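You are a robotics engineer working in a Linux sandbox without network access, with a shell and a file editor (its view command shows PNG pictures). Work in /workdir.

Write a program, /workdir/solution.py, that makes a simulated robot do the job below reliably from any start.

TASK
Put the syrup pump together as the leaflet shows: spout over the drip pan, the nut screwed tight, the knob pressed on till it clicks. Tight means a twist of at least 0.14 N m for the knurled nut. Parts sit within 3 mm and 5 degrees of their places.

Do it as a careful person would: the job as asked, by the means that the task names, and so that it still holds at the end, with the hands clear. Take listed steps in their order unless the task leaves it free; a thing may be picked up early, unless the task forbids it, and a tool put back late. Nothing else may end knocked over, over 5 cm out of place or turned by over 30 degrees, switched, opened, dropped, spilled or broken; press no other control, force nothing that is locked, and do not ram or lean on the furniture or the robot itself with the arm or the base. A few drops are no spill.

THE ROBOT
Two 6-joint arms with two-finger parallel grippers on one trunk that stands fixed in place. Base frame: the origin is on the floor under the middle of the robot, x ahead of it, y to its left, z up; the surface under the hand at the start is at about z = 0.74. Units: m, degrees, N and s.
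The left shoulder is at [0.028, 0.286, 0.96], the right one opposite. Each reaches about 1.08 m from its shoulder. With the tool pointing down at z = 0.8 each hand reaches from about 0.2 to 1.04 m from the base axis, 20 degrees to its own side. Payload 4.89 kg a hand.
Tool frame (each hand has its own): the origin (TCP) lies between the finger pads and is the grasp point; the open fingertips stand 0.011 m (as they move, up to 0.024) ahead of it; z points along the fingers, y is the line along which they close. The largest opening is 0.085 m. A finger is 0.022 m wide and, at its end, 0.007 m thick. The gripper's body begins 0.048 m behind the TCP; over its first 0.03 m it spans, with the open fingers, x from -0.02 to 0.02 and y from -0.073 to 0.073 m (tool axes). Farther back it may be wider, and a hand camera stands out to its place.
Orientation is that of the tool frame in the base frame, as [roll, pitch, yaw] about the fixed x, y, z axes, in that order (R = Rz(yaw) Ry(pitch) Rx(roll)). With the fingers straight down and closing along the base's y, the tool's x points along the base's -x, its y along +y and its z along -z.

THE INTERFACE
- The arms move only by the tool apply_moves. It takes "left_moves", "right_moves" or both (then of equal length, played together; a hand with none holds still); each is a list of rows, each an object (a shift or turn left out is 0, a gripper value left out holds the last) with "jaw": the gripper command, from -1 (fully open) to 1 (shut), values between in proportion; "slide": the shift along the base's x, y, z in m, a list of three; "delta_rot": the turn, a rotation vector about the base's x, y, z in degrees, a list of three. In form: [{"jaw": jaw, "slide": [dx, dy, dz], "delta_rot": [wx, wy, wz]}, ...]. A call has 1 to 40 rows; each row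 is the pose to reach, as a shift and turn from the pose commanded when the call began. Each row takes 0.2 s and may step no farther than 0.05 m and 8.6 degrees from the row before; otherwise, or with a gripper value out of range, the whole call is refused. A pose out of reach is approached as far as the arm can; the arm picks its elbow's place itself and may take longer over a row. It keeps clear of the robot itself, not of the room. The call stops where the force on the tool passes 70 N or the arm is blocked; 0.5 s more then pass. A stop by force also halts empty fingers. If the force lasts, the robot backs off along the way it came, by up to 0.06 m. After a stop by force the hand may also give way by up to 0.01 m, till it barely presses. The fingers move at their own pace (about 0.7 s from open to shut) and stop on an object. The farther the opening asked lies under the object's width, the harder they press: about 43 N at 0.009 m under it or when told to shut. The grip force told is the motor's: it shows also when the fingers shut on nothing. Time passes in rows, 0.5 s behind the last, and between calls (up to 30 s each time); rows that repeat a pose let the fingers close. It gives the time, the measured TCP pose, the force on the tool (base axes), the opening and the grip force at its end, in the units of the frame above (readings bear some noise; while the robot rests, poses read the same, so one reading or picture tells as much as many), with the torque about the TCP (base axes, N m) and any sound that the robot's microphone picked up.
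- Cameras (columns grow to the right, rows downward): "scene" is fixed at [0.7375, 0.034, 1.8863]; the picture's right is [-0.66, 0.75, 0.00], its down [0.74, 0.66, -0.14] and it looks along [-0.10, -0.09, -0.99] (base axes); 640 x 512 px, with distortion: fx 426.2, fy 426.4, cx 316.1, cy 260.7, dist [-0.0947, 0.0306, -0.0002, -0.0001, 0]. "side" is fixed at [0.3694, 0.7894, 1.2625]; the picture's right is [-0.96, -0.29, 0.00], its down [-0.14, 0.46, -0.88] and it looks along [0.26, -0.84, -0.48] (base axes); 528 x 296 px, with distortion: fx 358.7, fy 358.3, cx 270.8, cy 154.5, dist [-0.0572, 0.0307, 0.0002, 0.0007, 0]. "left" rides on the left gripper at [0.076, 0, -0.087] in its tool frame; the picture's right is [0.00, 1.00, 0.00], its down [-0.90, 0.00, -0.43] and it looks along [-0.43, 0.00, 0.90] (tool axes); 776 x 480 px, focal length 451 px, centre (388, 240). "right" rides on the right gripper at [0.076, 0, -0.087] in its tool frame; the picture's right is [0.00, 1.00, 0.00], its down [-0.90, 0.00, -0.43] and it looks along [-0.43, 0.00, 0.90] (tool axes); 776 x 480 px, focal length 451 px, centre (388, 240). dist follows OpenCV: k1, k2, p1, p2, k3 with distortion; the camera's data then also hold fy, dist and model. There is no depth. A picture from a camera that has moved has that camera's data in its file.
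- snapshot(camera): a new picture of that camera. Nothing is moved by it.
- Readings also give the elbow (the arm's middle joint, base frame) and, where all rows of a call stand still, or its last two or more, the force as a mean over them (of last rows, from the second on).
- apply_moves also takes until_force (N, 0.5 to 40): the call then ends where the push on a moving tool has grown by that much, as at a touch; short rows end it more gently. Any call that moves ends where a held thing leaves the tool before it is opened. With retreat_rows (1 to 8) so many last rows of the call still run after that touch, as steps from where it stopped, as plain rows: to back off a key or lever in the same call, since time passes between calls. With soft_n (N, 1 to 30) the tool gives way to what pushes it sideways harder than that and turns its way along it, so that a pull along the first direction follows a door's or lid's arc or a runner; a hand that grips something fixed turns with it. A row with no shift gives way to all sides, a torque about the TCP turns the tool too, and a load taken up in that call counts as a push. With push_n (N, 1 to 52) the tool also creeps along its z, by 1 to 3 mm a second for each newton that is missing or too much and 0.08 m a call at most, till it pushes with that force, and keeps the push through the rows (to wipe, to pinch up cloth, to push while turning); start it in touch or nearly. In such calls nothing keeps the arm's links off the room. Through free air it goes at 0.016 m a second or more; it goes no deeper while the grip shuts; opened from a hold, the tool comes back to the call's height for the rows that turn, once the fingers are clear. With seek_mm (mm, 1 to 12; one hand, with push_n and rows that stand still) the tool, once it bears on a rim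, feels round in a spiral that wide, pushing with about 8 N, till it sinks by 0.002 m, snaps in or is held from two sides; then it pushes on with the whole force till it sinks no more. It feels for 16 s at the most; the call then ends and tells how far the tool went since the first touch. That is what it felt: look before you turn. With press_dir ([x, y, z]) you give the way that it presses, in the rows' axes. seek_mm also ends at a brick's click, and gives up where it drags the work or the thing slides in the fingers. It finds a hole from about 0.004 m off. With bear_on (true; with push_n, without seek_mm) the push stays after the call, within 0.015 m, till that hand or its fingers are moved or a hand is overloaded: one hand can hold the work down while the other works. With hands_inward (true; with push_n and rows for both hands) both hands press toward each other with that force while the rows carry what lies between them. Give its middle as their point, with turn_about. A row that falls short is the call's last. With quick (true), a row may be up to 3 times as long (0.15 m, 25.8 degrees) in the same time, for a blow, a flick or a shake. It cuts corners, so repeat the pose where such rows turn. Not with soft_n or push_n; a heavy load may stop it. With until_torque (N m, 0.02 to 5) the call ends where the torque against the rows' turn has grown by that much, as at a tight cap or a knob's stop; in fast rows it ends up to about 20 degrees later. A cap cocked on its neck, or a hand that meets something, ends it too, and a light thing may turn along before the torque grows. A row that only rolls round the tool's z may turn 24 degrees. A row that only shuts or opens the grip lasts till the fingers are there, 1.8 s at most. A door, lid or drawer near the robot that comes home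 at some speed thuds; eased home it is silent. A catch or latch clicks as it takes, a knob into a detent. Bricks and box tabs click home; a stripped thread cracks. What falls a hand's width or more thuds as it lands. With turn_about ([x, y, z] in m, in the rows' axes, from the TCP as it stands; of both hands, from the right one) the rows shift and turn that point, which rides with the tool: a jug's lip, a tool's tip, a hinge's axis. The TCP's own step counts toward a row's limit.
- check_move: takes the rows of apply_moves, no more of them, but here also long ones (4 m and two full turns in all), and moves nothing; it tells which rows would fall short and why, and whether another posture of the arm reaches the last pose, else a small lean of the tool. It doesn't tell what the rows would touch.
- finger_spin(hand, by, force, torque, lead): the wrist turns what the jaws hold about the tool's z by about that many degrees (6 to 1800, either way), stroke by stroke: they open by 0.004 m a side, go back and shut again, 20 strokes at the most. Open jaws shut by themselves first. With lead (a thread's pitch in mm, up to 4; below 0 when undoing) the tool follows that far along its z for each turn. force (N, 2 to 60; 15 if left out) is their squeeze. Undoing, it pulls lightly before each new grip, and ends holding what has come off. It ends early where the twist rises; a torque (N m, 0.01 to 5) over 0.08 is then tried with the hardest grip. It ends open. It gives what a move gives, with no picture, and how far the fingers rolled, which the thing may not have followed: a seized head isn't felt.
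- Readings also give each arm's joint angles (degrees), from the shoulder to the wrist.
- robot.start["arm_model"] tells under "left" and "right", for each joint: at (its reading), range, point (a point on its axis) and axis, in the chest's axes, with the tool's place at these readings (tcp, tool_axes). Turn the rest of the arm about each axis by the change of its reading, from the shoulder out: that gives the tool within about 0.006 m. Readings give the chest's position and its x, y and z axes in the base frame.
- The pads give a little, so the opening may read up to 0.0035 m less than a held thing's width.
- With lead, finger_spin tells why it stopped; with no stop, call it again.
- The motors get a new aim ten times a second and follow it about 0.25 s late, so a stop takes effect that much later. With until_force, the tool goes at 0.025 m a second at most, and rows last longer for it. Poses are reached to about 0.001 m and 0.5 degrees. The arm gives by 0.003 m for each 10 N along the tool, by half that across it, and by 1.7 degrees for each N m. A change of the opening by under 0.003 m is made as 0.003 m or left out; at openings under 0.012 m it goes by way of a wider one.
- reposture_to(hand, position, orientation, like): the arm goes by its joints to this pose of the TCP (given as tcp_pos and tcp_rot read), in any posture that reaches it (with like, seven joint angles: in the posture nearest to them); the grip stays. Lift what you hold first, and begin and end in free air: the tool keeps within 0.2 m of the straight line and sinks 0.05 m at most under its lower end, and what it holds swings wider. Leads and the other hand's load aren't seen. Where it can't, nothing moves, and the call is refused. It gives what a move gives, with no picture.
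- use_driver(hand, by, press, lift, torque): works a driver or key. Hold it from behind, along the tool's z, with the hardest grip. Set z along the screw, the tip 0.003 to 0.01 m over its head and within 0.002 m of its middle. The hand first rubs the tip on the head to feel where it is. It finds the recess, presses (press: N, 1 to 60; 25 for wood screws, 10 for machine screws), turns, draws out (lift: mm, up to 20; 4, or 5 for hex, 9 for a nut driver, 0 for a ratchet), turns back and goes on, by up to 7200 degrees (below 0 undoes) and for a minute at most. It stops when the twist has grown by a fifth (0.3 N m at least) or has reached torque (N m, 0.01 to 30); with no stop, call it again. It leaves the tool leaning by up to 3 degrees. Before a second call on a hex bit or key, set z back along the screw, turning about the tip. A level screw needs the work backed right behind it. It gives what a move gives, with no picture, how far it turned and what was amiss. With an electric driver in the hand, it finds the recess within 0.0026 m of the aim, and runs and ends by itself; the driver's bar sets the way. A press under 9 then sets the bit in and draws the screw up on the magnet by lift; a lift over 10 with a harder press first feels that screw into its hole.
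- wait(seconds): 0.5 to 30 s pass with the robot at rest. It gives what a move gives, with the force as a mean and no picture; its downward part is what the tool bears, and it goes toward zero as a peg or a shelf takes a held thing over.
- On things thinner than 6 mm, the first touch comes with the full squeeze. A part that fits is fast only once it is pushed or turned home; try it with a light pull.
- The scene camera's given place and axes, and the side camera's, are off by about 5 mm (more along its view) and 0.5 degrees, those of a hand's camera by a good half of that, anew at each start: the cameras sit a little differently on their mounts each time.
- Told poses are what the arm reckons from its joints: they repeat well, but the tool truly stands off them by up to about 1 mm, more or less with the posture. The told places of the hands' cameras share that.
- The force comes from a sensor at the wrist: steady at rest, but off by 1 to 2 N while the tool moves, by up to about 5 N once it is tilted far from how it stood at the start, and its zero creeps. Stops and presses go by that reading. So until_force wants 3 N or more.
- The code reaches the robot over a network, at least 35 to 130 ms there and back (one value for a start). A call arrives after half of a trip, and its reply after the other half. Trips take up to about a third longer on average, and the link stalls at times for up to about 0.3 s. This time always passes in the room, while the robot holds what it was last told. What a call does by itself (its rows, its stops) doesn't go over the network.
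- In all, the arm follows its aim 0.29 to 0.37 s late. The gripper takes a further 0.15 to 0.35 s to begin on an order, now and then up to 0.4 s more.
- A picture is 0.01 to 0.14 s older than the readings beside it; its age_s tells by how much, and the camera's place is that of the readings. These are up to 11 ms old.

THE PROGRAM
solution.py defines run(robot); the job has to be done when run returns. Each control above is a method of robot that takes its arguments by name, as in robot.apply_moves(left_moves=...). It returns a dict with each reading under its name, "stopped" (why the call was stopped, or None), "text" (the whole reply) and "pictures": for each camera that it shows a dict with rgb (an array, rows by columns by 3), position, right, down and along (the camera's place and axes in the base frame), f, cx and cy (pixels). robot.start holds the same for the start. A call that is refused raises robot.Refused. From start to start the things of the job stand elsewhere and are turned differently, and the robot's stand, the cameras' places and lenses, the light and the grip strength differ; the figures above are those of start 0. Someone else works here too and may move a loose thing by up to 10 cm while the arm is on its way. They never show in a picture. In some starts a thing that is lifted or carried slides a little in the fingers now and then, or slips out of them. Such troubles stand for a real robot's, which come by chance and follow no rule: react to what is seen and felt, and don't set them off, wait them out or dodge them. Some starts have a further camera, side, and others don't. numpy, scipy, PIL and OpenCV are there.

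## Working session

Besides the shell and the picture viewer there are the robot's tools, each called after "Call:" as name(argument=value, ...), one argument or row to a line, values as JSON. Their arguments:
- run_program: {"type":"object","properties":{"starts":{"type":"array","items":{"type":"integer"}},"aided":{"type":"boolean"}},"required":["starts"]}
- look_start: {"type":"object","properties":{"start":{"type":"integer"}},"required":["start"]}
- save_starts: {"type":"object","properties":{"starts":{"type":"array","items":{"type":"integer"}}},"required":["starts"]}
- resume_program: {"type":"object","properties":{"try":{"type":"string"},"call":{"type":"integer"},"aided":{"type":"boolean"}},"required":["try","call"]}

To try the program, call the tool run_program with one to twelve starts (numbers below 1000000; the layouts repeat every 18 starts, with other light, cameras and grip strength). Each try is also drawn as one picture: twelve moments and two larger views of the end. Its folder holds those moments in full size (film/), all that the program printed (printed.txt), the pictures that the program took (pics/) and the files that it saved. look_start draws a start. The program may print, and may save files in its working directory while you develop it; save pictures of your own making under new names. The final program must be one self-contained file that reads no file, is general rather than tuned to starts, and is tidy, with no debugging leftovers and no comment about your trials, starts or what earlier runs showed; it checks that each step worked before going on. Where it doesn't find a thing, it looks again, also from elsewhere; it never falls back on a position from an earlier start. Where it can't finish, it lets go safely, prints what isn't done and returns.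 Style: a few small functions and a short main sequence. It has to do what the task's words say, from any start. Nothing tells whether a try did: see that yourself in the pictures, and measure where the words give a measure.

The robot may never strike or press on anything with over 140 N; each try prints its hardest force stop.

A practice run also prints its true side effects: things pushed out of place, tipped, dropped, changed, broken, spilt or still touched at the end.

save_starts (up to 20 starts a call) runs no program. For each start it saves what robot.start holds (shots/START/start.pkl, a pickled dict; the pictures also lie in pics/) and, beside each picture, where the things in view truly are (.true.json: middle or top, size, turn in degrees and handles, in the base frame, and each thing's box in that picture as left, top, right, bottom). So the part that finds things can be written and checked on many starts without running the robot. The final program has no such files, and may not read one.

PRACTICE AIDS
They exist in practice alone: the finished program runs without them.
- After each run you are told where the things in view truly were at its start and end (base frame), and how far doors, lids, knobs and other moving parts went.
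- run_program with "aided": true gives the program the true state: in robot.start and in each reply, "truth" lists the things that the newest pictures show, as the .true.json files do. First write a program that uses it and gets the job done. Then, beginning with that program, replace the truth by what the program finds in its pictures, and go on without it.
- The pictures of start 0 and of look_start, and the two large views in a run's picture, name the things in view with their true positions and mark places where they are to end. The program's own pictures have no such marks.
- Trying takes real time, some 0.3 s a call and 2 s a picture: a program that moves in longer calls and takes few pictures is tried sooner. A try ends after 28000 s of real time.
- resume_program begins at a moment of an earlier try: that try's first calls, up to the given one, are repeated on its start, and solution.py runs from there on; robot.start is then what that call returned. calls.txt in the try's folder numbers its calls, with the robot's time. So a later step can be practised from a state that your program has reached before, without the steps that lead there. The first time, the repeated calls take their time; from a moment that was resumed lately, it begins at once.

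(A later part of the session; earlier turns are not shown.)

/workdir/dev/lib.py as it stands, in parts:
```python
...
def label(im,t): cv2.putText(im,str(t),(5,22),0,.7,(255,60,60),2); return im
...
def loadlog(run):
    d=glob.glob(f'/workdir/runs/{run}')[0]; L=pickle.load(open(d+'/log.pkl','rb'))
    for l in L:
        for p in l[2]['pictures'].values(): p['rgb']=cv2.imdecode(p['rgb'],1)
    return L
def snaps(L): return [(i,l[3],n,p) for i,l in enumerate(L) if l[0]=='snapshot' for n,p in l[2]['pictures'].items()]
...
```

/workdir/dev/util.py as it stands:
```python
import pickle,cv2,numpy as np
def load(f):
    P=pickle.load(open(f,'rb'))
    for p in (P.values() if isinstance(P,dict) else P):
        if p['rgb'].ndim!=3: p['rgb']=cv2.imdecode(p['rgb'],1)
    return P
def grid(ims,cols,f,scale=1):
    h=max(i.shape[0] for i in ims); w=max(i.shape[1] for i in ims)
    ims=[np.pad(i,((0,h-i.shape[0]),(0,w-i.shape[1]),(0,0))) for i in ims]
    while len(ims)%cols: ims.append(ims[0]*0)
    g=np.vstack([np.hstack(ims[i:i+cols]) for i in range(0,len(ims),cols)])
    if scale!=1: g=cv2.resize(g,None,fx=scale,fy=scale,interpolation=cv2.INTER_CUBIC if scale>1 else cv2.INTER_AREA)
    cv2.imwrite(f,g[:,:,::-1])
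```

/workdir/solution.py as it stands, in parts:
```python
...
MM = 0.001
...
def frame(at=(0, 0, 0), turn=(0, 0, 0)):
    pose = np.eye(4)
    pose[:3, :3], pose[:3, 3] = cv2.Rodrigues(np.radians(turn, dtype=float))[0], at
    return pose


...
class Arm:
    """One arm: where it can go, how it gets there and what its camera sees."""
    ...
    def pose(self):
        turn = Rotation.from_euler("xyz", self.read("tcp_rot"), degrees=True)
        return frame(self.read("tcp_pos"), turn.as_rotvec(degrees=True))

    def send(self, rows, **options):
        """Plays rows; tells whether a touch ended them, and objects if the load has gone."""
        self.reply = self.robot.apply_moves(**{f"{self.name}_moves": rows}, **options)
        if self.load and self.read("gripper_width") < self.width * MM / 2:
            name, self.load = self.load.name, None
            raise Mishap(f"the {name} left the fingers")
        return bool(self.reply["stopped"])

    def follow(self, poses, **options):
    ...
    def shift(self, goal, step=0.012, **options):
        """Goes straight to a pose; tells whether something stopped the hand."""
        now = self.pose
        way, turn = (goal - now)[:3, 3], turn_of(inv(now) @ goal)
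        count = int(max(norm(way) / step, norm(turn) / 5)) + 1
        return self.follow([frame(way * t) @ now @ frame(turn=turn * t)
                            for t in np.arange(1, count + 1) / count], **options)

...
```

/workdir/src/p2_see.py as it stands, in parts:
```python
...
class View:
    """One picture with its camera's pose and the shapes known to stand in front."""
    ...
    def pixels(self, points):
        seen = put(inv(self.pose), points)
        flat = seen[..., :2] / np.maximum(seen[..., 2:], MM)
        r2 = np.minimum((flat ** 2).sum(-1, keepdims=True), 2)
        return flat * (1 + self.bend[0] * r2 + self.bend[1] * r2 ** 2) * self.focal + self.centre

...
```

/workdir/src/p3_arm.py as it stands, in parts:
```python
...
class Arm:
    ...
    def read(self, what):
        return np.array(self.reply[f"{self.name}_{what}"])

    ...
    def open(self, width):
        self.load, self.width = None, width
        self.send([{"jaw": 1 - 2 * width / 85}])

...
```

```bash
cd /workdir && cat src/p3_arm.py dev/collect.py dev/logwrap.py dev/lib.py
```

```text
# ---------------------------------------------------------------- the arms

DOWN = frame(turn=Y * 180)
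CAMERA = frame((0.0755, 0, -0.0867), -Y * 25.52) @ frame(turn=Z * 90)
LIMITS = np.array([(-100, 100), (-60, 105), (14, 158), (-60, 265), (20, 160), (-168, 168)]).T
PADS = Shape(*[box((10.9, 11), (44.43 * s, 49.39 * s), (-26.1, 7.83)) for s in (-1, 1)])
Load = namedtuple("Load", "name pose")


class Mishap(Exception):
    """A step went wrong, and has to be tried afresh."""


def fingertip(width):
    """How far the fingertips stand ahead of the TCP at an opening, both in mm."""
    return np.sqrt(57.15 ** 2 - (width / 2 - 5.4) ** 2) - 32.4


@lru_cache(None)
def hand_shape(width, whole=True):
    tip, half = fingertip(width), width / 2
    fingers = [box(x, (side * half, side * (half + y)), (tip - back, tip - front), step=7)
               for x, y, back, front in ((22, 7, 38, 0), (22, 13, 38, 6), (30, 31, 62, 38))
               for side in (-1, 1)]
    palm = [box(39, 126 + width / 4, (-92, -48), step=15), rod(-220, -90, 78, step=20),
            box((-58, 95), 34, (-120, -82), step=15)]
    return Shape(*fingers, *(palm if whole else []))


def mount_error(view, tool):
    """How a hand's camera truly sits, from the light strips on the pads of the open fingers."""
    rims = [((y, z), (y + 1.6 * way, z)) for y, way in ((45.2, -1), (48.6, 1)) for z in range(-24, 4, 3)]
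    rims += [((y, -25.1), (y, -27.1)) for y in np.linspace(45.5, 48.5, 10)]
    pairs = np.array([[(11, y * side, z) for y, z in pair] for pair in rims for side in (-1, 1)])
    shifts = np.mgrid[-8:8:0.7, -8:8:0.7, -12:12:0.7].reshape(3, -1).T
    tones = view.sample(view.tone[..., 1], put(tool, (pairs + shifts[:, None, None]) * MM))
    guess = tool @ frame(shifts[np.minimum(tones[0] - tones[1], 0.8).mean(0).argmax()] * MM)
    seen = fit([view], PADS, guess, (1, 1, 1, 0.05, 0.05, 0.05), (3, 2, 1.5, 1, 1)).pose
    return inv(view.pose) @ tool @ inv(seen) @ view.pose


class Arm:
    """One arm: where it can go, how it gets there and what its camera sees."""

    def __init__(self, robot, name):
        self.robot, self.name, self.side = robot, name, 1 if name == "right" else -1
        self.reply, self.mount, self.width, self.load = robot.start, np.eye(4), 85, None
        self.home = frame((0.3, -0.65 * self.side, 1.12), -Z * 30 * self.side) @ DOWN

    def links(self, q):
        """The frames of the shoulder, the elbow, the three wrist joints and the tool."""
        s = self.side
        frames = [frame((0.06, -0.42 * s, 0.96), Z * s * q[0]) @ frame(Y * s * 0.007, Y * q[1])]
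        for link in (frame(Z * 0.425, Y * q[2]), frame(Z * 0.392, -Y * q[3]),
                     frame(Y * s * 0.127, X * s * (90 - q[4])), frame(X * 0.1) @ DOWN,
                     frame(Z * 0.2421, Z * s * q[5])):
            frames.append(frames[-1] @ link)
        return np.array(frames)

    def joints(self, pose):
        """The joint angles for a pose; one out of reach is drawn in toward the shoulder."""
        s, (x, y, z, tcp) = self.side, pose[:3].T
        wrist = tcp - 0.2421 * z - (0.06, -0.42 * s, 0.96)
        heading = np.arctan2(wrist[1], wrist[0]) - s * np.arcsin(min(1, 0.134 / norm(wrist[:2])))
        out, across = frame(turn=Z * np.degrees(heading))[:3, :2].T
        link = unit(np.cross(z, across))
        far, high = (wrist - 0.1 * link) @ out, (wrist - 0.1 * link)[2]
        far = min(far, np.sqrt(max(0.811 ** 2 - high ** 2, 0)))
        elbow = np.arccos(np.clip((far ** 2 + high ** 2 - 0.334289) / 0.3332, -1, 1))
        lift = np.arctan2(far, high) - np.arctan2(np.sin(elbow), 0.425 / 0.392 + np.cos(elbow))
        return np.degrees([s * heading, lift, elbow, lift + elbow + np.arctan2(link[2], link @ out),
                           np.arccos(s * across @ z), s * np.arctan2(link @ y, -link @ x)])

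    def clearance(self, q, things, width, load=None):
        frames = self.links(q)
        points = [hand_shape(width).skin] + ([put(load.pose, SHAPES[load.name].skin)] if load else [])
        limbs = np.vstack(np.linspace(frames[1:4, :3, 3], frames[2:5, :3, 3], 8))
        points = put(frames[-1], np.vstack(points))
        over_table = min(points[:, 2].min(), limbs[:, 2].min() - 0.08) - TABLE
        return min(gap(points, things), gap(limbs, things, 0.065), 4 * over_table)

    def stretch(self, pose):
        """A cost that grows toward the joints' limits, endless where the pose is out of reach."""
        q = self.joints(pose)
        room = np.minimum(q - LIMITS[0], LIMITS[1] - q)
        return np.inf if room.min() < 0 else (np.maximum(1 - room / 25, 0) ** 2).sum()

    def strain(self, poses, things, width, load=None):
        """The cost of the worst of some poses, by reach and by the room left round the hand."""
        cost = max(map(self.stretch, poses))
        if cost == np.inf:
            return cost
        room = min(self.clearance(self.joints(p), things, width, load) for p in poses)
        return cost + (8 * MM / room) ** 2 if room > 2.5 * MM else np.inf

    def route(self, start, goal, things, width, load=None):
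        """Joint paths up, across and down, crossing at the lowest level that is well clear."""
        far = norm((goal - start)[:2, 3]) > 0.25
        for level in np.arange(TABLE + 0.2 if far else min(start[2, 3], goal[2, 3]), 1.35, 0.03):
            up, down = [[self.joints(raised(p, h)) for h in np.linspace(0, max(level - p[2, 3], 0), 9)]
                        for p in (start, goal)]
            across = np.linspace(up[-1], down[-1], int(abs(up[-1] - down[-1]).max() / 3) + 2)
            if all(self.clearance(q, things, width, load) > 0.035 for q in across):
                break
        return up, across, down[::-1]

    def read(self, what):
        return np.array(self.reply[f"{self.name}_{what}"])

    @property
    def pose(self):
        turn = Rotation.from_euler("xyz", self.read("tcp_rot"), degrees=True)
        return frame(self.read("tcp_pos"), turn.as_rotvec(degrees=True))

    def send(self, rows, **options):
        """Plays rows; tells whether a touch ended them, and objects if the load has gone."""
        self.reply = self.robot.apply_moves(**{f"{self.name}_moves": rows}, **options)
        if self.load and self.read("gripper_width") < self.width * MM / 2:
            name, self.load = self.load.name, None
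            raise Mishap(f"the {name} left the fingers")
        return bool(self.reply["stopped"])

    def follow(self, poses, **options):
        for first in range(0, len(poses), 20):
            now = self.pose
            rows = [{"slide": (p - now)[:3, 3].tolist(), "delta_rot": turn_of(p @ inv(now)).tolist()}
                    for p in poses[first:first + 20]]
            if self.send(rows, **options):
                return True
        return False

    def shift(self, goal, step=0.012, **options):
        """Goes straight to a pose; tells whether something stopped the hand."""
        now = self.pose
        way, turn = (goal - now)[:3, 3], turn_of(inv(now) @ goal)
        count = int(max(norm(way) / step, norm(turn) / 5)) + 1
        return self.follow([frame(way * t) @ now @ frame(turn=turn * t)
                            for t in np.arange(1, count + 1) / count], **options)

    def travel(self, goal, things):
        poses, step = [], 0.03 if self.load else 0.042
        for leg in self.route(self.pose, goal, things, self.width, self.load):
            tools = [self.links(q)[-1] for q in leg]
            rows = np.cumsum([0] + [max(norm((b - a)[:3, 3]) / step, norm(turn_of(inv(a) @ b)) / 7.5)
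                                    for a, b in zip(tools, tools[1:])])
            marks = np.linspace(0, rows[-1], int(rows[-1] + 0.95) + 1)[1:]
            path = np.transpose([np.interp(marks, rows, angles) for angles in np.transpose(leg)])
            poses += [self.links(q)[-1] for q in [*path, *path[-1:]]]
        if self.follow(poses):
            raise Mishap(f"the {self.name} arm was stopped: {self.reply['stopped']}")

    def open(self, width):
        self.load, self.width = None, width
        self.send([{"jaw": 1 - 2 * width / 85}])

    def look(self):
        self.reply = self.robot.wait(seconds=0.5)
        view = View(self.robot.snapshot(camera=self.name)["pictures"][self.name], self.mount)
        view.screens.append((hand_shape(self.width, whole=False), self.pose, 1.5 * MM))
        return view


def viewpoints(arms, name, pose, things):
    shape=SHAPES[name]; spot=put(pose,shape.middle); opts=[]
    others={n:p for n,p in things.items() if n!=name}
    for arm,heading,lean,distance in product(arms,range(0,360,30),(0,20),(0.2,0.27)):
        turn=frame(turn=Z*heading)@frame(turn=-Y*lean)@DOWN@CAMERA
        tool=frame(spot)@turn@frame((0,0.02,-distance-shape.radius))@inv(CAMERA)
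        pair=[tool@frame(Y*s) for s in(-.08,.08)]
        cost=arm.strain(pair,things,85)
        if cost<np.inf:
            pts=put(pose,shape.edges[::3,:3]); hid=0
            for t in pair:
                eye=(t@CAMERA)[:3,3]
                hid+=np.any([SHAPES[n].hides(put(inv(p),pts),put(inv(p),eye)) for n,p in others.items()],0).mean()
            if min(arm.clearance(arm.joints(t),things,85) for t in pair)>0.04:
                opts.append((cost+3*hid+abs(arm.joints(tool)-arm.joints(arm.pose)).max()/150+distance*5+lean/100,arm,pair))
    return min(opts,key=lambda o:o[0])[1:]
def run(robot):
    arms=[Arm(robot,n) for n in('left','right')]
    for a in arms: a.travel(a.home,{}); TAG[0]='home'; a.look()
    TAG[0]='scene'; v=View(robot.snapshot(camera='scene')['pictures']['scene']); th={}
    for n in SHAPES:
        c=candidates(v,n,th); pass
        if c: th[n]=c[0][1]
    th['plunger']=th['stand']@frame((.0477,0,.008))
    last=None
    for n in sorted(set(th)-{'leaflet','stand'},key=lambda n:th[n][1,3]):
        a=arms[int(th[n][1,3]<0)]
        if last and last is not a: last.travel(last.home,th)
        last=a
        _,pair=viewpoints([a],n,th[n],th); TAG[0]=n
        for p in pair: a.travel(p,th); a.look()


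import pickle, time, traceback
TAG=['']; LOG=[]; _run=run
class _Robot:
    def __init__(s,r): s.r=r; s.start=r.start; s.Refused=r.Refused; s.last=r.start
    def __getattr__(s,name):
        def f(**k):
            try: o=getattr(s.r,name)(**k)
            except s.Refused as e:
                print('REFUSED',name,e); raise
            if 'left_tcp_pos' in o: s.last=o
            c=dict(o); c['pictures']={n:dict(p,rgb=cv2.imencode('.png',p['rgb'])[1]) for n,p in (o.get('pictures') or {}).items()}
            LOG.append((name,k,c,TAG[0]))
            if o.get('stopped') and 'as was asked' not in o['stopped']: print('   stopped:',o['stopped'])
            if o.get('heard'): print('   heard:',o['heard'])
            return o
        return f
def run(robot):
    global BOT
    BOT=_Robot(robot); t=time.process_time()
    c=dict(robot.start); c['pictures']={n:dict(p,rgb=cv2.imencode('.png',p['rgb'])[1]) for n,p in (robot.start.get('pictures') or {}).items()}; LOG.append(('start',{},c,''))
    try: _run(BOT)
    finally:
        pickle.dump(LOG,open('log.pkl','wb')); print('calls',len(LOG),'pictures',sum(l[0]=='snapshot' for l in LOG),'clock',BOT.last['clock'],'cpu',round(time.process_time()-t))
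import sys,glob,time,json,os; sys.path.insert(0,'/workdir/dev')
from util import *
for _f in sorted(glob.glob('/workdir/src/p[1-9]*.py')): exec(compile(open(_f).read(),_f,'exec'))
np.set_printoptions(suppress=True,precision=3,linewidth=170)
def draw(view,items,crop=None,size=600):
    P=[view.outline(s,T)[1] for s,T in items]
    if crop is None: lo=np.zeros(2,int); hi=np.array(view.rgb.shape[1::-1])
    else:
        a=np.vstack(P); lo=np.maximum(a.min(0)-crop,0).astype(int); hi=(a.max(0)+crop).astype(int)
    s=size/max(hi-lo); im=cv2.resize(view.rgb[lo[1]:hi[1],lo[0]:hi[0]],None,fx=s,fy=s,interpolation=2)
    for k,p in enumerate(P):
        for u in p: cv2.circle(im,tuple(int(c) for c in np.round(((u-lo+.5)*s-.5)*16)),10,[(0,255,0),(255,0,255),(0,255,255),(255,255,0)][k%4],-1,cv2.LINE_AA,4)
    return im
def label(im,t): cv2.putText(im,str(t),(5,22),0,.7,(255,60,60),2); return im
def truth(i): return {t['name']:t for t in json.load(open(glob.glob(f'/workdir/shots/{i%18}/pics/*scene*.true.json')[0]))['things']}
def desc(T): return f"{np.round(T[:3,3]*1000,1)} yaw {np.degrees(np.arctan2(T[1,0],T[0,0])):.1f} tilt {np.degrees(np.arccos(np.clip(T[2,2],-1,1))):.1f}"
NAMES={'jar':'syrup jar','body':'pump body','plunger':'plunger','nut':'knurled nut','knob':'pump knob','stand':'pump stand'}
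def loadlog(run):
    d=glob.glob(f'/workdir/runs/{run}')[0]; L=pickle.load(open(d+'/log.pkl','rb'))
    for l in L:
        for p in l[2]['pictures'].values(): p['rgb']=cv2.imdecode(p['rgb'],1)
    return L
def snaps(L): return [(i,l[3],n,p) for i,l in enumerate(L) if l[0]=='snapshot' for n,p in l[2]['pictures'].items()]
def tool_of(r,h):
    return frame(r[h+'_tcp_pos'],Rotation.from_euler('xyz',r[h+'_tcp_rot'],degrees=True).as_rotvec(degrees=True))
def six(T): return np.r_[T[:3,3]*1000,turn_of(T)].round(2)
```

```bash
cd /workdir && cat dev/montage.py dev/util.py dev/sheet.py dev/mech.py; ls pics; ls /tmp/t*.py; cat /tmp/t6.py; cat /tmp/t5.py
```

```text
import sys; sys.path.insert(0,'dev')
from util import *
for k in range(3):
    ims=[]
    for i in range(6*k,6*k+6):
        s=pickle.load(open(f'shots/{i}/start.pkl','rb'))
        im=s['pictures']['scene']['rgb'].copy()
        p=s['pictures']['scene']
        print(i,im.shape,np.round(p['position'],2),np.round(p['along'],2),p['f'],list(s['pictures']),s['left_tcp_pos'],s['right_tcp_pos'],s['pictures']['left']['rgb'].shape,s['pictures']['left']['f'],s['chest position'])
        cv2.putText(im,str(i),(10,30),0,1,(255,0,0),2); ims.append(im)
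    grid(ims,3,f'pics/m{k}.png')
import pickle,cv2,numpy as np
def load(f):
    P=pickle.load(open(f,'rb'))
    for p in (P.values() if isinstance(P,dict) else P):
        if p['rgb'].ndim!=3: p['rgb']=cv2.imdecode(p['rgb'],1)
    return P
def grid(ims,cols,f,scale=1):
    h=max(i.shape[0] for i in ims); w=max(i.shape[1] for i in ims)
    ims=[np.pad(i,((0,h-i.shape[0]),(0,w-i.shape[1]),(0,0))) for i in ims]
    while len(ims)%cols: ims.append(ims[0]*0)
    g=np.vstack([np.hstack(ims[i:i+cols]) for i in range(0,len(ims),cols)])
    if scale!=1: g=cv2.resize(g,None,fx=scale,fy=scale,interpolation=cv2.INTER_CUBIC if scale>1 else cv2.INTER_AREA)
    cv2.imwrite(f,g[:,:,::-1])
exec(open('/workdir/dev/lib.py').read())
L=loadlog(sys.argv[1]); S=snaps(L)
if len(sys.argv)>2: S=[s for s in S if int(sys.argv[2])<=s[0]<=int(sys.argv[3])]
k=0.5 if len(S)>9 else 0.8
grid([label(cv2.resize(p['rgb'],None,fx=k,fy=k,interpolation=3),f'{i} {n} {t}') for i,t,n,p in S],5 if len(S)>9 else 3,'/workdir/pics/a.png')
import pickle
class Bot:
    def __init__(s,robot): s.r=robot; s.last=robot.start; s.P={}
    def call(s,name,**k):
        o=getattr(s.r,name)(**k)
        if 'left_tcp_pos' in o: s.last=o
        return o
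    def pose(s,h):
        T=frame(s.last[h+'_tcp_pos']); T[:3,:3]=Rotation.from_euler('xyz',s.last[h+'_tcp_rot'],degrees=True).as_matrix(); return T
    def show(s,h,tag):
        o=s.last; other='left' if h=='right' else 'right'
        print(tag,'|',' | '.join(l.replace(h+'_','') for l in o['text'].split('\n') if not l.startswith((other,'chest',h+'_elbow',h+'_joint',h+' joints'))),'| stopped',o['stopped'])
    def rows(s,h,poses,jaw=None,**k):
        for i in range(0,len(poses),20):
            T=s.pose(h)
            rows=[dict(slide=(P[:3,3]-T[:3,3]).tolist(),delta_rot=turn_of(P@inv(T)).tolist(),**({} if jaw is None else dict(jaw=jaw))) for P in poses[i:i+20]]
            o=s.call('apply_moves',**{h+'_moves':rows},**k)
            if o['stopped']: s.show(h,'STOP'); break
        return o
    def line(s,h,G,step=0.02,**k):
        T=s.pose(h); d=G[:3,3]-T[:3,3]; w=turn_of(inv(T)@G); n=int(max(norm(d)/step,norm(w)/6))+1
        return s.rows(h,[frame(d*t)@T@frame(turn=w*t) for t in np.arange(1,n+1)/n],**k)
    def swing(s,h,G,**k):
        sd=1 if h=='right' else -1; q0=joints(sd,s.pose(h)); q1=joints(sd,G); print('q',q1.round())
        n=int(max(abs(q1-q0)@[.9,.9,.6,.3,.3,0]/57.3/0.04,abs(q1-q0).sum()/7.5))+1
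        return s.rows(h,[links(sd,q)[-1] for q in np.linspace(q0,q1,n+1)[1:]],**k)
    def jaw(s,h,w,n=1): return s.call('apply_moves',**{h+'_moves':[dict(jaw=float(np.clip(1-2*w/85,-1,1)))]*n})
    def still(s,h,n,**k): return s.call('apply_moves',**{h+'_moves':[dict(slide=[0,0,0])]*n},**k)
    def snap(s,h,name):
        o=s.call('wait',seconds=0.5); r=s.call('snapshot',camera=h)
        pic=r['pictures'][h]; pic['rgb']=cv2.imencode('.png',pic['rgb'])[1]
        pic['read']={k:v for k,v in o.items() if k not in('text','pictures')}; pic['hand']=h; pic['truth']=r.get('truth')
        s.P[name]=pic; pickle.dump(s.P,open('views.pkl','wb'))
        return {t['name']:(t['centre'],t['yaw'],t['tilt']) for t in r.get('truth') or []}
def up(T,d): return frame(Z*d)@T
def flat(x,y,z,yaw=0): return frame(np.array([x,y,z+740])*MM,Z*yaw)
H=flat(620.3,-19.8,0,90.05)
a.png
b.png
body.png
c.png
f_body.png
f_housing.png
f_jar.png
f_knob.png
f_nut.png
f_plunger.png
h.png
house.png
k.png
leaf.png
m0.png
m1.png
m2.png
n.png
p.png
/tmp/t.py
/tmp/t1.py
/tmp/t2.py
/tmp/t3.py
/tmp/t4.py
/tmp/t5.py
/tmp/t6.py
exec(open('/workdir/dev/lib.py').read())
def job(a):
    d,own=a; ims=[]
    L=loadlog(d); S=snaps(L); v=View(S[2][3] if own else pickle.load(open(f'shots/{int(d[-2:])%18}/start.pkl','rb'))['pictures']['scene']); th={}; tr=truth(int(d[-2:]))
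    for n in ['leaflet','housing','stand','jar']:
        th[n]=best_of(identify([v],n,put(m.pose,SHAPES[n].middle),th,LOOKS[n].turns,.02,(3,2,1.5,1),3) for m in (identify([v],n,s,th,LOOKS[n].turns,.12,(3,2,1.5,1),3) for s in spots(v,n,th))).pose
    n='body'; C=np.array(tr['pump body']['centre'])
    for s in (spots(v,n,th) if own else [C+.03]):
      for tried in(LOOKS[n].turns,ANY_TURN):
        t=time.time(); m=identify([v],n,s,th,tried,.1,(3,2,1.5,1),40); print(d,own,s,np.round(m[:3],2),(put(m.pose,SHAPES[n].middle)-C)*1000,desc(m.pose),round(time.time()-t))
      ims.append(draw(v,[(SHAPES[n],m.pose)],40,400))
    return ims
from multiprocessing import Pool
grid(sum(Pool(2).map(job,[('013_start33',1),('013_start35',1),('013_start33',0),('013_start35',0)]),[]),5,'pics/a.png')
exec(open('/workdir/dev/lib.py').read())
def job(d):
    L=loadlog(d[5:]); S=snaps(L); M={}; ims={}; out=[]
    for h in('left','right'): M[h]=mount_error(View(L[0][2]['pictures'][h]),tool_of(L[0][2],h))
    v=View(S[2][3]); th={}; tr={t['name']:t for l in L for t in l[2].get('truth') or []}; sc={}
    for n in SHAPES:
        c=candidates(v,n,th); sc[n]='/'.join('%.2f'%x[0] for x in c[:3])
        if c: th[n]=c[0][1]
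    def err(n,T): return (put(T,SHAPES[n].middle)-tr[NAMES[n]]['centre'])*1000 if NAMES.get(n) in tr else np.zeros(3)
    for n in ['housing','jar','body','plunger','nut','knob']:
        V=[]
        for i,t,h,p in S:
            if t==n: w=View(p,M[h]); w.screens.append((hand_shape(85,False),tool_of(L[i-1][2],h),.0015)); V.append(w)
        o=f'{d[-2:]} {n:8} scene {sc[n]:15} e{norm(err(n,th[n])) if n in th else -1:4.0f}'
        if n=='plunger': th[n]=th['stand']@frame((.0477,0,.008))
        R=[]
        for tried,slack in [(LOOKS[n].turns,(10,10,1,.5,.5,5) if n not in('body','plunger') else (8,)*6)]+([(ANY_TURN,(8,)*6)] if n=='body' else []):
            t=time.time(); s,T=identify(V,n,put(th[n],SHAPES[n].middle),screens_of(th,n),tried,slack); R.append((s,T))
            o+=f" | {s:.2f} {np.round(err(n,T),1)} tilt {np.degrees(np.arccos(T[2,2])):.1f}/{tr.get(NAMES.get(n),{}).get('tilt')} {time.time()-t:.0f}s"
        th[n]=max(R,key=lambda r:r[0])[1]; out.append((n,o)); ims[n]=[label(draw(w,[(SHAPES[n],th[n])],12,270),d[-2:]) for w in V]
    pickle.dump(th,open(f'dev/th{int(d[-2:])%18}.pkl','wb'))
    return out,ims
from multiprocessing import Pool
R=Pool(2).map(job,sorted(glob.glob('runs/01[23]_*')))
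for n in ['housing','jar','body','plunger','nut','knob']:
    for out,_ in R: print(dict(out)[n])
    grid([i for _,ims in R for i in ims[n]],7,f'pics/f_{n}.png')
```

```bash
cd /workdir && cat runs/009_start0/calls.txt | cut -c1-150 | tail -50; cat runs/010_start0/calls.txt | cut -c1-150 | tail -40; cat runs/010_start0/printed.txt | cut -c1-260 | tail -30
```

```text
90 175.2 s apply_moves
91 176.5 s apply_moves
92 177.7 s apply_moves
93 178.8 s apply_moves
94 179.9 s apply_moves
95 180.8 s apply_moves
96 181.7 s apply_moves
97 182.6 s apply_moves
98 183.6 s apply_moves
99 184.5 s apply_moves
100 185.4 s apply_moves
101 186.3 s apply_moves
102 187.2 s apply_moves
103 189.2 s apply_moves
104 191.3 s apply_moves
105 192.4 s wait
106 192.5 s snapshot
107 197.2 s apply_moves
108 202.0 s apply_moves
109 203.5 s apply_moves
110 208.2 s apply_moves
111 211.3 s apply_moves
112 212.6 s apply_moves
113 213.6 s apply_moves
114 214.5 s apply_moves
115 217.0 s apply_moves
116 220.6 s apply_moves
117 225.3 s apply_moves
118 229.6 s apply_moves
119 230.5 s apply_moves
120 231.4 s apply_moves
121 232.3 s apply_moves
122 233.4 s wait
123 233.5 s snapshot
124 235.6 s apply_moves
125 237.2 s apply_moves
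126 238.3 s apply_moves
127 239.4 s apply_moves
128 240.5 s apply_moves
129 241.8 s apply_moves
130 242.9 s apply_moves
131 244.4 s apply_moves
132 245.9 s apply_moves
133 247.5 s apply_moves
134 248.6 s apply_moves
135 249.7 s apply_moves
136 250.7 s apply_moves
137 251.6 s apply_moves
138 252.5 s apply_moves
139 253.4 s apply_moves
112 212.6 s apply_moves
113 213.6 s apply_moves
114 214.5 s apply_moves
115 217.0 s apply_moves
116 220.6 s apply_moves
117 225.3 s apply_moves
118 229.6 s apply_moves
119 230.5 s apply_moves
120 231.4 s apply_moves
121 232.3 s apply_moves
122 233.4 s wait
123 233.5 s snapshot
124 235.6 s apply_moves
125 237.2 s apply_moves
126 238.3 s apply_moves
127 239.4 s apply_moves
128 240.5 s apply_moves
129 241.8 s apply_moves
130 242.9 s apply_moves
131 244.4 s apply_moves
132 245.9 s apply_moves
133 247.5 s apply_moves
134 248.6 s apply_moves
135 249.7 s apply_moves
136 250.7 s apply_moves
137 251.6 s apply_moves
138 252.5 s apply_moves
139 255.0 s apply_moves
140 257.5 s apply_moves
141 260.0 s apply_moves
142 262.6 s apply_moves
143 280.7 s finger_spin
144 298.8 s finger_spin
145 316.9 s finger_spin
146 335.3 s finger_spin
147 353.4 s finger_spin
148 375.9 s finger_spin
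149 377.8 s apply_moves
150 378.9 s wait
151 379.0 s snapshot
turn [0.6397, -0.0197, 0.9276] 135.0 [-0.5, 0.6, 3.7] [-0.02, 0.07, 0.01] ([0.64, -0.02, 0.91], 118.0, 0) -90.0  []
turn [0.6395, -0.0198, 0.9272] 89.9 [-0.8, 0.7, 4.1] [-0.02, 0.04, 0.03] ([0.64, -0.02, 0.91], 73.0, 0) -90.0  []
turn [0.6393, -0.0197, 0.9266] 45.1 [-0.8, 1.1, 4.1] [-0.09, 0.04, 0.04] ([0.64, -0.02, 0.91], 28.0, 0) -90.0  []
turn [0.6396, -0.0196, 0.9263] 0.0 [-0.5, 1.4, 4.3] [0.02, -0.01, 0.03] ([0.64, -0.02, 0.909], -17.0, 0) -90.0  []
spin [0.6396, -0.02, 0.9252] -0.1 [0.4, 0.3, -0.6] [-0.04, 0.04, -0.02] ([0.639, -0.02, 0.908], 163.0, 0) -91.0  ['fingers rolled: 180.0', 'strokes: 2']
 | clock: 280.7 | tcp_pos: [0.6396, -0.02, 0.9252] | tcp_rot: [-179.9, -0.1, -0.1] | ft_force: [0.4, 0.3, -0.6] | mean force: [0.17, -0.05, -0.65] | moment: [-0.04, 0.04, -0.02] | gripper_width: 0.0552 | finger_force: 0.1 | fingers rolled: 180.0 | strokes: 2 |
spin [0.639, -0.0196, 0.9237] -0.1 [0.5, -0.2, -0.7] [0.02, 0.05, -0.01] ([0.64, -0.02, 0.906], -17.0, 0) -91.0  ['fingers rolled: 180.0', 'strokes: 2']
 | clock: 298.8 | tcp_pos: [0.639, -0.0196, 0.9237] | tcp_rot: [-179.7, -0.1, -0.1] | ft_force: [0.5, -0.2, -0.7] | mean force: [0.44, 0.03, -0.72] | moment: [0.02, 0.05, -0.01] | gripper_width: 0.0552 | finger_force: 0.0 | fingers rolled: 180.0 | strokes: 2 |
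spin [0.6396, -0.02, 0.9224] 0.0 [0.0, 0.2, 0.1] [-0.04, -0.02, -0.01] ([0.639, -0.02, 0.905], 163.0, 0) -91.0  ['fingers rolled: 180.0', 'strokes: 2']
 | clock: 316.9 | tcp_pos: [0.6396, -0.02, 0.9224] | tcp_rot: [-179.8, -0.1, 0.0] | ft_force: [0.0, 0.2, 0.1] | mean force: [-0.05, 0.32, -0.32] | moment: [-0.04, -0.02, -0.01] | gripper_width: 0.0552 | finger_force: 0.0 | fingers rolled: 180.0 | strokes: 2 | 
spin [0.6399, -0.0201, 0.9212] 0.0 [-0.2, 0.1, -0.4] [-0.02, -0.03, -0.01] ([0.64, -0.02, 0.903], -16.0, 0) -91.0  ['fingers rolled: 180.0', 'strokes: 2']
 | clock: 335.3 | tcp_pos: [0.6399, -0.0201, 0.9212] | tcp_rot: [180.0, -0.1, 0.0] | ft_force: [-0.2, 0.1, -0.4] | mean force: [-0.14, 0.17, -0.31] | moment: [-0.02, -0.03, -0.01] | gripper_width: 0.0552 | finger_force: 0.1 | fingers rolled: 180.0 | strokes: 2
spin [0.6404, -0.0205, 0.9196] 0.2 [-0.3, 0.8, -0.3] [-0.14, -0.05, -0.03] ([0.64, -0.021, 0.902], 164.0, 0) -92.0  ['fingers rolled: 180.0', 'strokes: 2']
 | clock: 353.4 | tcp_pos: [0.6404, -0.0205, 0.9196] | tcp_rot: [179.9, 0.0, 0.2] | ft_force: [-0.3, 0.8, -0.3] | mean force: [-0.19, 0.55, -0.25] | moment: [-0.14, -0.05, -0.03] | gripper_width: 0.0552 | finger_force: 0.2 | fingers rolled: 180.0 | strokes: 2 
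spin [0.6403, -0.0207, 0.9192] 167.4 [0.2, 0.7, -0.9] [-0.12, 0.0, -0.02] ([0.639, -0.021, 0.902], 154.0, 0) -90.0 the twist at the wrist rose to the torque asked for ['fingers rolled: 8.0', 'strokes: 2', 'stopped: the twist at the wrist rose to the torque ask
 | clock: 375.9 | tcp_pos: [0.6403, -0.0207, 0.9192] | tcp_rot: [179.9, 0.4, 167.4] | ft_force: [0.2, 0.7, -0.9] | mean force: [0.22, 0.72, -0.72] | moment: [-0.12, 0.0, -0.02] | gripper_width: 0.0552 | finger_force: 0.0 | fingers rolled: 8.0 | strokes: 2 | st
```

```bash
cd /workdir && cat > /tmp/m.py <<'E'
exec(open('/workdir/dev/lib.py').read())
ims=[]
for i in range(18):
    s=pickle.load(open(f'shots/{i}/start.pkl','rb')); 
    d=[r for r in glob.glob('runs/01[23]_*') if int(r[-2:])%18==i]
    p=snaps(loadlog(d[0][5:]))[2][3] if d else s['pictures']['scene']
    v=View(p)
    xs,ys=np.meshgrid(np.linspace(1.15,0.3,340),np.linspace(0.6,-0.6,480),indexing='ij')
    px=v.pixels(np.dstack([xs,ys,xs*0+.76])).astype(np.float32)
    ims.append(label(cv2.remap(v.rgb,px,None,cv2.INTER_CUBIC),i))
grid(ims[:9],3,'pics/a.png'); grid(ims[9:],3,'pics/b.png')
E
OMP_NUM_THREADS=1 python3 /tmp/m.py
```

```text
(no output)
```

View /workdir/pics/a.png

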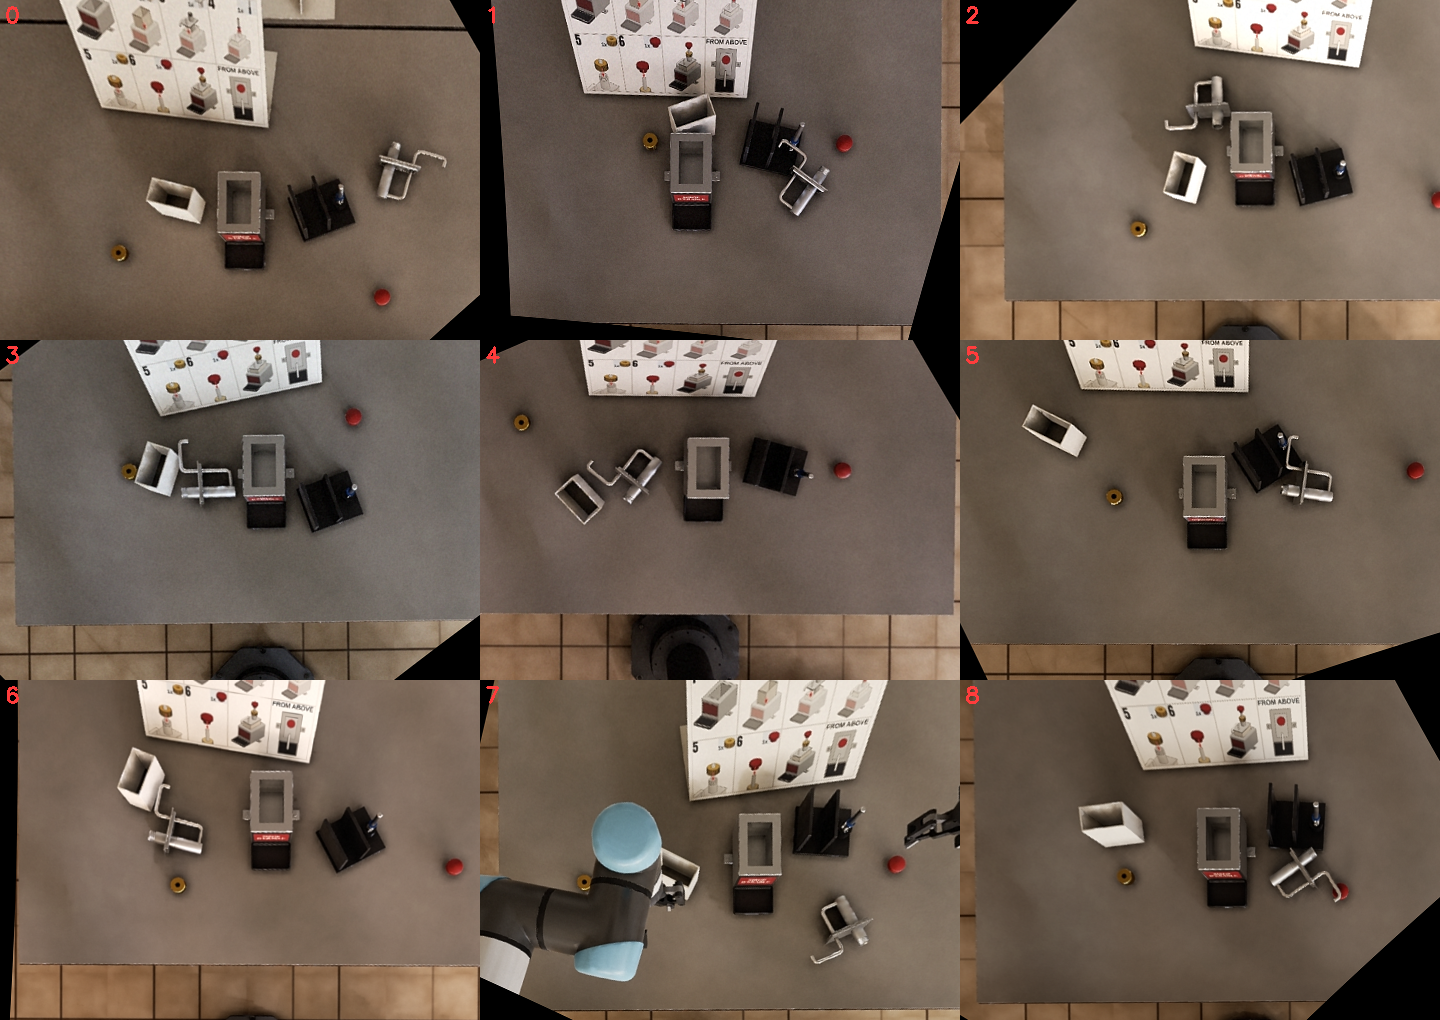

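View /workdir/pics/b.png

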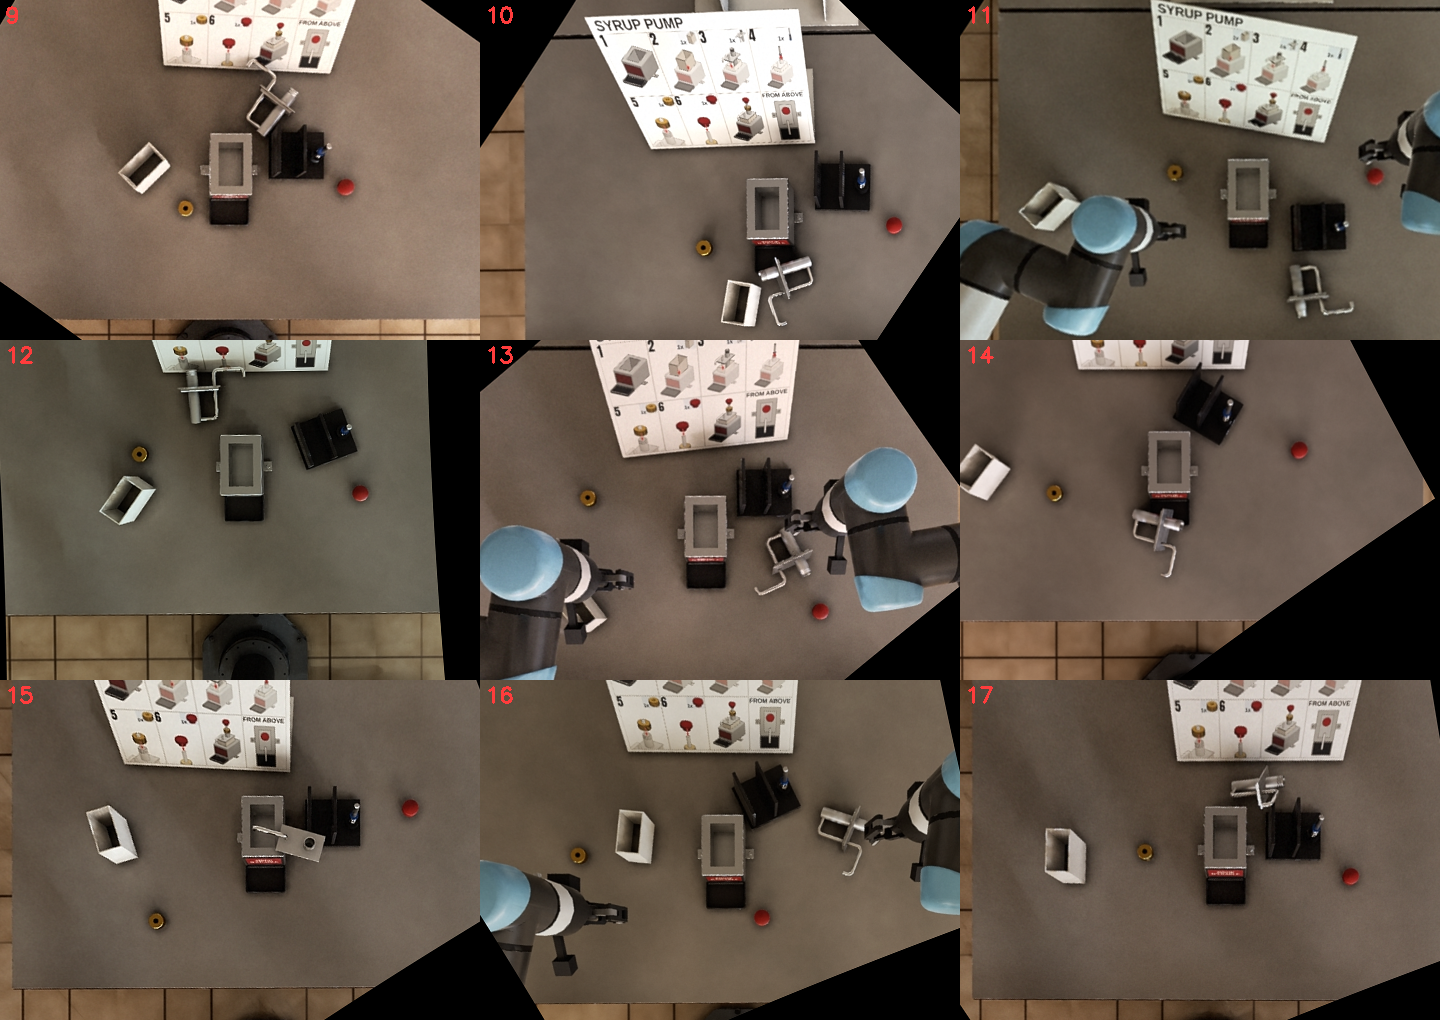

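```bash
cd /workdir && cat > dev/x.py <<'E'


def run(robot):
    a=Arm(robot,'left'); T0=a.pose
    def show(t):
        tr={x['name']:x for x in a.reply.get('truth') or []}
        n=tr.get('knurled nut',{}); b=tr.get('pump body',{})
        print(t,a.reply['clock'],a.read('tcp_pos'),a.read('tcp_rot')[2],a.read('ft_force'),a.read('moment'),a.read('gripper_width'),a.read('finger_force'),n.get('centre'),n.get('yaw'),b.get('yaw'),a.reply['stopped'],a.reply.get('heard'))
    a.shift(T0@frame(turn=-Z*60)); a.send([{'jaw':1}]); show('shut')
    T0=a.pose
    a.follow([T0@frame(Z*t/120*MM,Z*t) for t in range(12,240,12)],until_torque=0.08); show('run')
    for i in range(16):
        a.follow([a.pose@frame(turn=Z*2)]); show('step')
    a.open(55)
E
cat src/p[123]*.py dev/x.py dev/logwrap.py > solution.py; grep -n "left\|right" runs/010_start0/printed.txt | head -3; ls runs/010_start0; grep -n "^def run" -A25 runs/010_start0/*.py | head -40
```

```text
calls.txt
film
film.png
pics
printed.txt
solution.py
views.pkl
139:def run(robot):
140-    b=Bot(robot); h='left'
141-    def brief(tag):
142-        o=b.last; t={t['name']:(t['centre'],t['yaw'],t['tilt']) for t in o.get('truth',[])}
143-        print(tag,o[h+'_tcp_pos'],o[h+'_tcp_rot'][2],o[h+'_ft_force'],o[h+'_moment'],t.get('knurled nut'),t.get('pump body')[1],(o['stopped'] or '')[:90],[l for l in o['text'].split('\n') if not l.startswith(('left','right','ch','clock'))])
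144-    for i in range(4):
145-        b.call('apply_moves',left_moves=[dict(delta_rot=[0,0,-5*(k+1)]) for k in range(9)],push_n=5,until_torque=0.2); brief('turn')
146-    for i in range(8):
147-        o=b.call('finger_spin',hand=h,by=180,force=15,torque=0.25,lead=3); brief('spin'); b.show(h,'')
148-        if o['stopped']: break
149-    b.line(h,up(b.pose(h),.1),jaw=-1); b.snap(h,'nut_in')
```

Call:
resume_program(
  try="010_start0",
  call=146,
  aided=true,
)

```text
start 0: the program ran to its end; ended at 360 s after 20 calls; force stops 0; side effects: none; picture: runs/014_start0/film.png
truly, at the start (base frame, m): syrup jar middle [0.633, 0.136, 0.79], turned -14.0 degrees; pump body middle [0.712, -0.427, 0.766], turned -15.0 degrees; plunger middle [0.647, -0.256, 0.805], turned -69.0 degrees; knurled nut middle [0.515, 0.292, 0.749], turned 163.0 degrees; pump knob middle [0.411, -0.365, 0.754], turned -57.0 degrees; pump stand middle [0.63, -0.211, 0.79], turned -69.0 degrees
truly, at the end (base frame, m): syrup jar middle [0.619, -0.02, 0.81], turned -90.0 degrees; pump body middle [0.587, -0.02, 0.841], turned -90.0 degrees; plunger middle [0.639, -0.021, 0.898], turned -160.0 degrees; knurled nut middle [0.639, -0.02, 0.903], turned -100.0 degrees; pump knob middle [0.411, -0.365, 0.754], turned -57.0 degrees; pump stand middle [0.63, -0.211, 0.79], turned -69.0 degrees; leaflet middle [0.955, 0.123, 0.873], turned -96.0 degrees
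shut 340.6 [ 0.6399 -0.02    0.921 ] 60.0 [-0.3  0.  -0.2] [-0.01 -0.04 -0.01] 0.0367 42.8 [0.64, -0.02, 0.903] -16.0 -91.0 None None
run 343.3 [ 0.6394 -0.0209  0.9208] -22.0 [1.7 0.9 0.2] [-0.21  0.14  0.02] 0.0367 42.6 [0.64, -0.021, 0.903] -98.0 -91.0 None None
step 344.2 [ 0.6389 -0.0218  0.9208] -22.4 [1.7 1.4 2.3] [-0.13  0.08  0.03] 0.0367 41.8 [0.639, -0.022, 0.903] -99.0 -91.0 None None
step 345.1 [ 0.6388 -0.0228  0.9209] -22.4 [1.7 3.5 2.2] [-0.06  0.02  0.01] 0.0367 42.8 [0.639, -0.023, 0.903] -99.0 -91.0 None None
step 346.1 [ 0.6385 -0.0235  0.9212] -22.8 [3.  5.8 2.3] [0.07 0.1  0.01] 0.0367 42.1 [0.639, -0.023, 0.903] -99.0 -91.0 None None
step 347.0 [ 0.6385 -0.0239  0.9213] -22.8 [4.9 7.7 1.8] [ 0.18  0.08 -0.01] 0.0367 42.4 [0.639, -0.024, 0.904] -99.0 -91.0 None None
step 347.9 [ 0.6386 -0.0241  0.9213] -22.8 [6.6 8.5 1.8] [ 0.3   0.   -0.01] 0.0367 42.1 [0.639, -0.024, 0.904] -99.0 -91.0 None None
step 348.8 [ 0.6386 -0.0246  0.9215] -23.1 [6.7 8.6 1.9] [ 0.29 -0.02 -0.05] 0.0367 42.1 [0.639, -0.024, 0.904] -99.0 -90.0 None None
step 349.7 [ 0.6382 -0.0251  0.9217] -23.4 [ 6.9 10.3  4.4] [ 0.32 -0.08  0.01] 0.0367 42.1 [0.639, -0.024, 0.904] -99.0 -90.0 None None
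step 350.6 [ 0.6382 -0.0253  0.9218] -23.4 [ 9.1 11.3  3.9] [ 0.41 -0.14  0.  ] 0.0367 42.7 [0.639, -0.025, 0.904] -99.0 -90.0 None None
step 351.5 [ 0.6379 -0.0261  0.9223] -23.7 [ 9.7 13.5  4.6] [ 0.42 -0.18  0.01] 0.0367 42.3 [0.639, -0.025, 0.905] -100.0 -90.0 None None
step 352.5 [ 0.6378 -0.0266  0.9225] -23.7 [11.7 16.   3.8] [ 0.52 -0.2   0.  ] 0.0367 42.4 [0.638, -0.026, 0.905] -100.0 -90.0 None None
step 353.4 [ 0.6377 -0.0274  0.9226] -23.9 [13.1 17.1  3.4] [ 0.55 -0.31  0.01] 0.0367 42.6 [0.638, -0.026, 0.905] -100.0 -90.0 None None
step 354.3 [ 0.6377 -0.0276  0.9227] -24.0 [12.8 18.3  4.9] [ 0.64 -0.34  0.  ] 0.0367 42.7 [0.638, -0.026, 0.905] -100.0 -90.0 None None
step 355.2 [ 0.6375 -0.0281  0.9231] -24.2 [15.3 20.1  5. ] [ 0.67 -0.32 -0.01] 0.0367 41.9 [0.638, -0.027, 0.905] -100.0 -90.0 None None
step 356.1 [ 0.6373 -0.0286  0.9234] -24.3 [16.6 21.4  5.4] [ 0.78 -0.43 -0.06] 0.0367 42.1 [0.638, -0.027, 0.906] -100.0 -90.0 None None
step 357.0 [ 0.637  -0.0298  0.9239] -24.6 [18.1 20.4  5.7] [ 0.81 -0.5  -0.04] 0.0367 42.1 [0.638, -0.028, 0.906] -100.0 -90.0 None None
step 357.9 [ 0.6371 -0.0306  0.9244] -24.7 [17.6 21.9  7.5] [ 0.93 -0.54 -0.07] 0.0367 42.6 [0.638, -0.029, 0.906] -100.0 -90.0 None None
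calls 21 pictures 0 clock 360.1 cpu 0
```

```bash
cd /workdir && sed -i 's/a.shift(T0@frame(turn=-Z\*60));/a.follow([T0@frame(turn=-Z*t) for t in range(20,281,20)]); print(a.read("joint angles"));/; s/range(12,240,12)/range(12,241,12)/' dev/x.py && cat src/p[123]*.py dev/x.py dev/logwrap.py > solution.py; python3 -c "
import pickle
s=pickle.load(open('shots/0/start.pkl','rb'))
for h in ('left','right'):
  m=s['arm_model'][h]; print(m.keys() if isinstance(m,dict) else type(m)); print([j['range'] for j in m['joints']])"
```

```text
dict_keys(['at', 'range', 'point', 'axis', 'slides', 'tcp', 'tool_axes'])Traceback (most recent call last):
  File "<string>", line 5, in <module>
    m=s['arm_model'][h]; print(m.keys() if isinstance(m,dict) else type(m)); print([j['range'] for j in m['joints']])
                                                                                                        ~^^^^^^^^^^
KeyError: 'joints'
```

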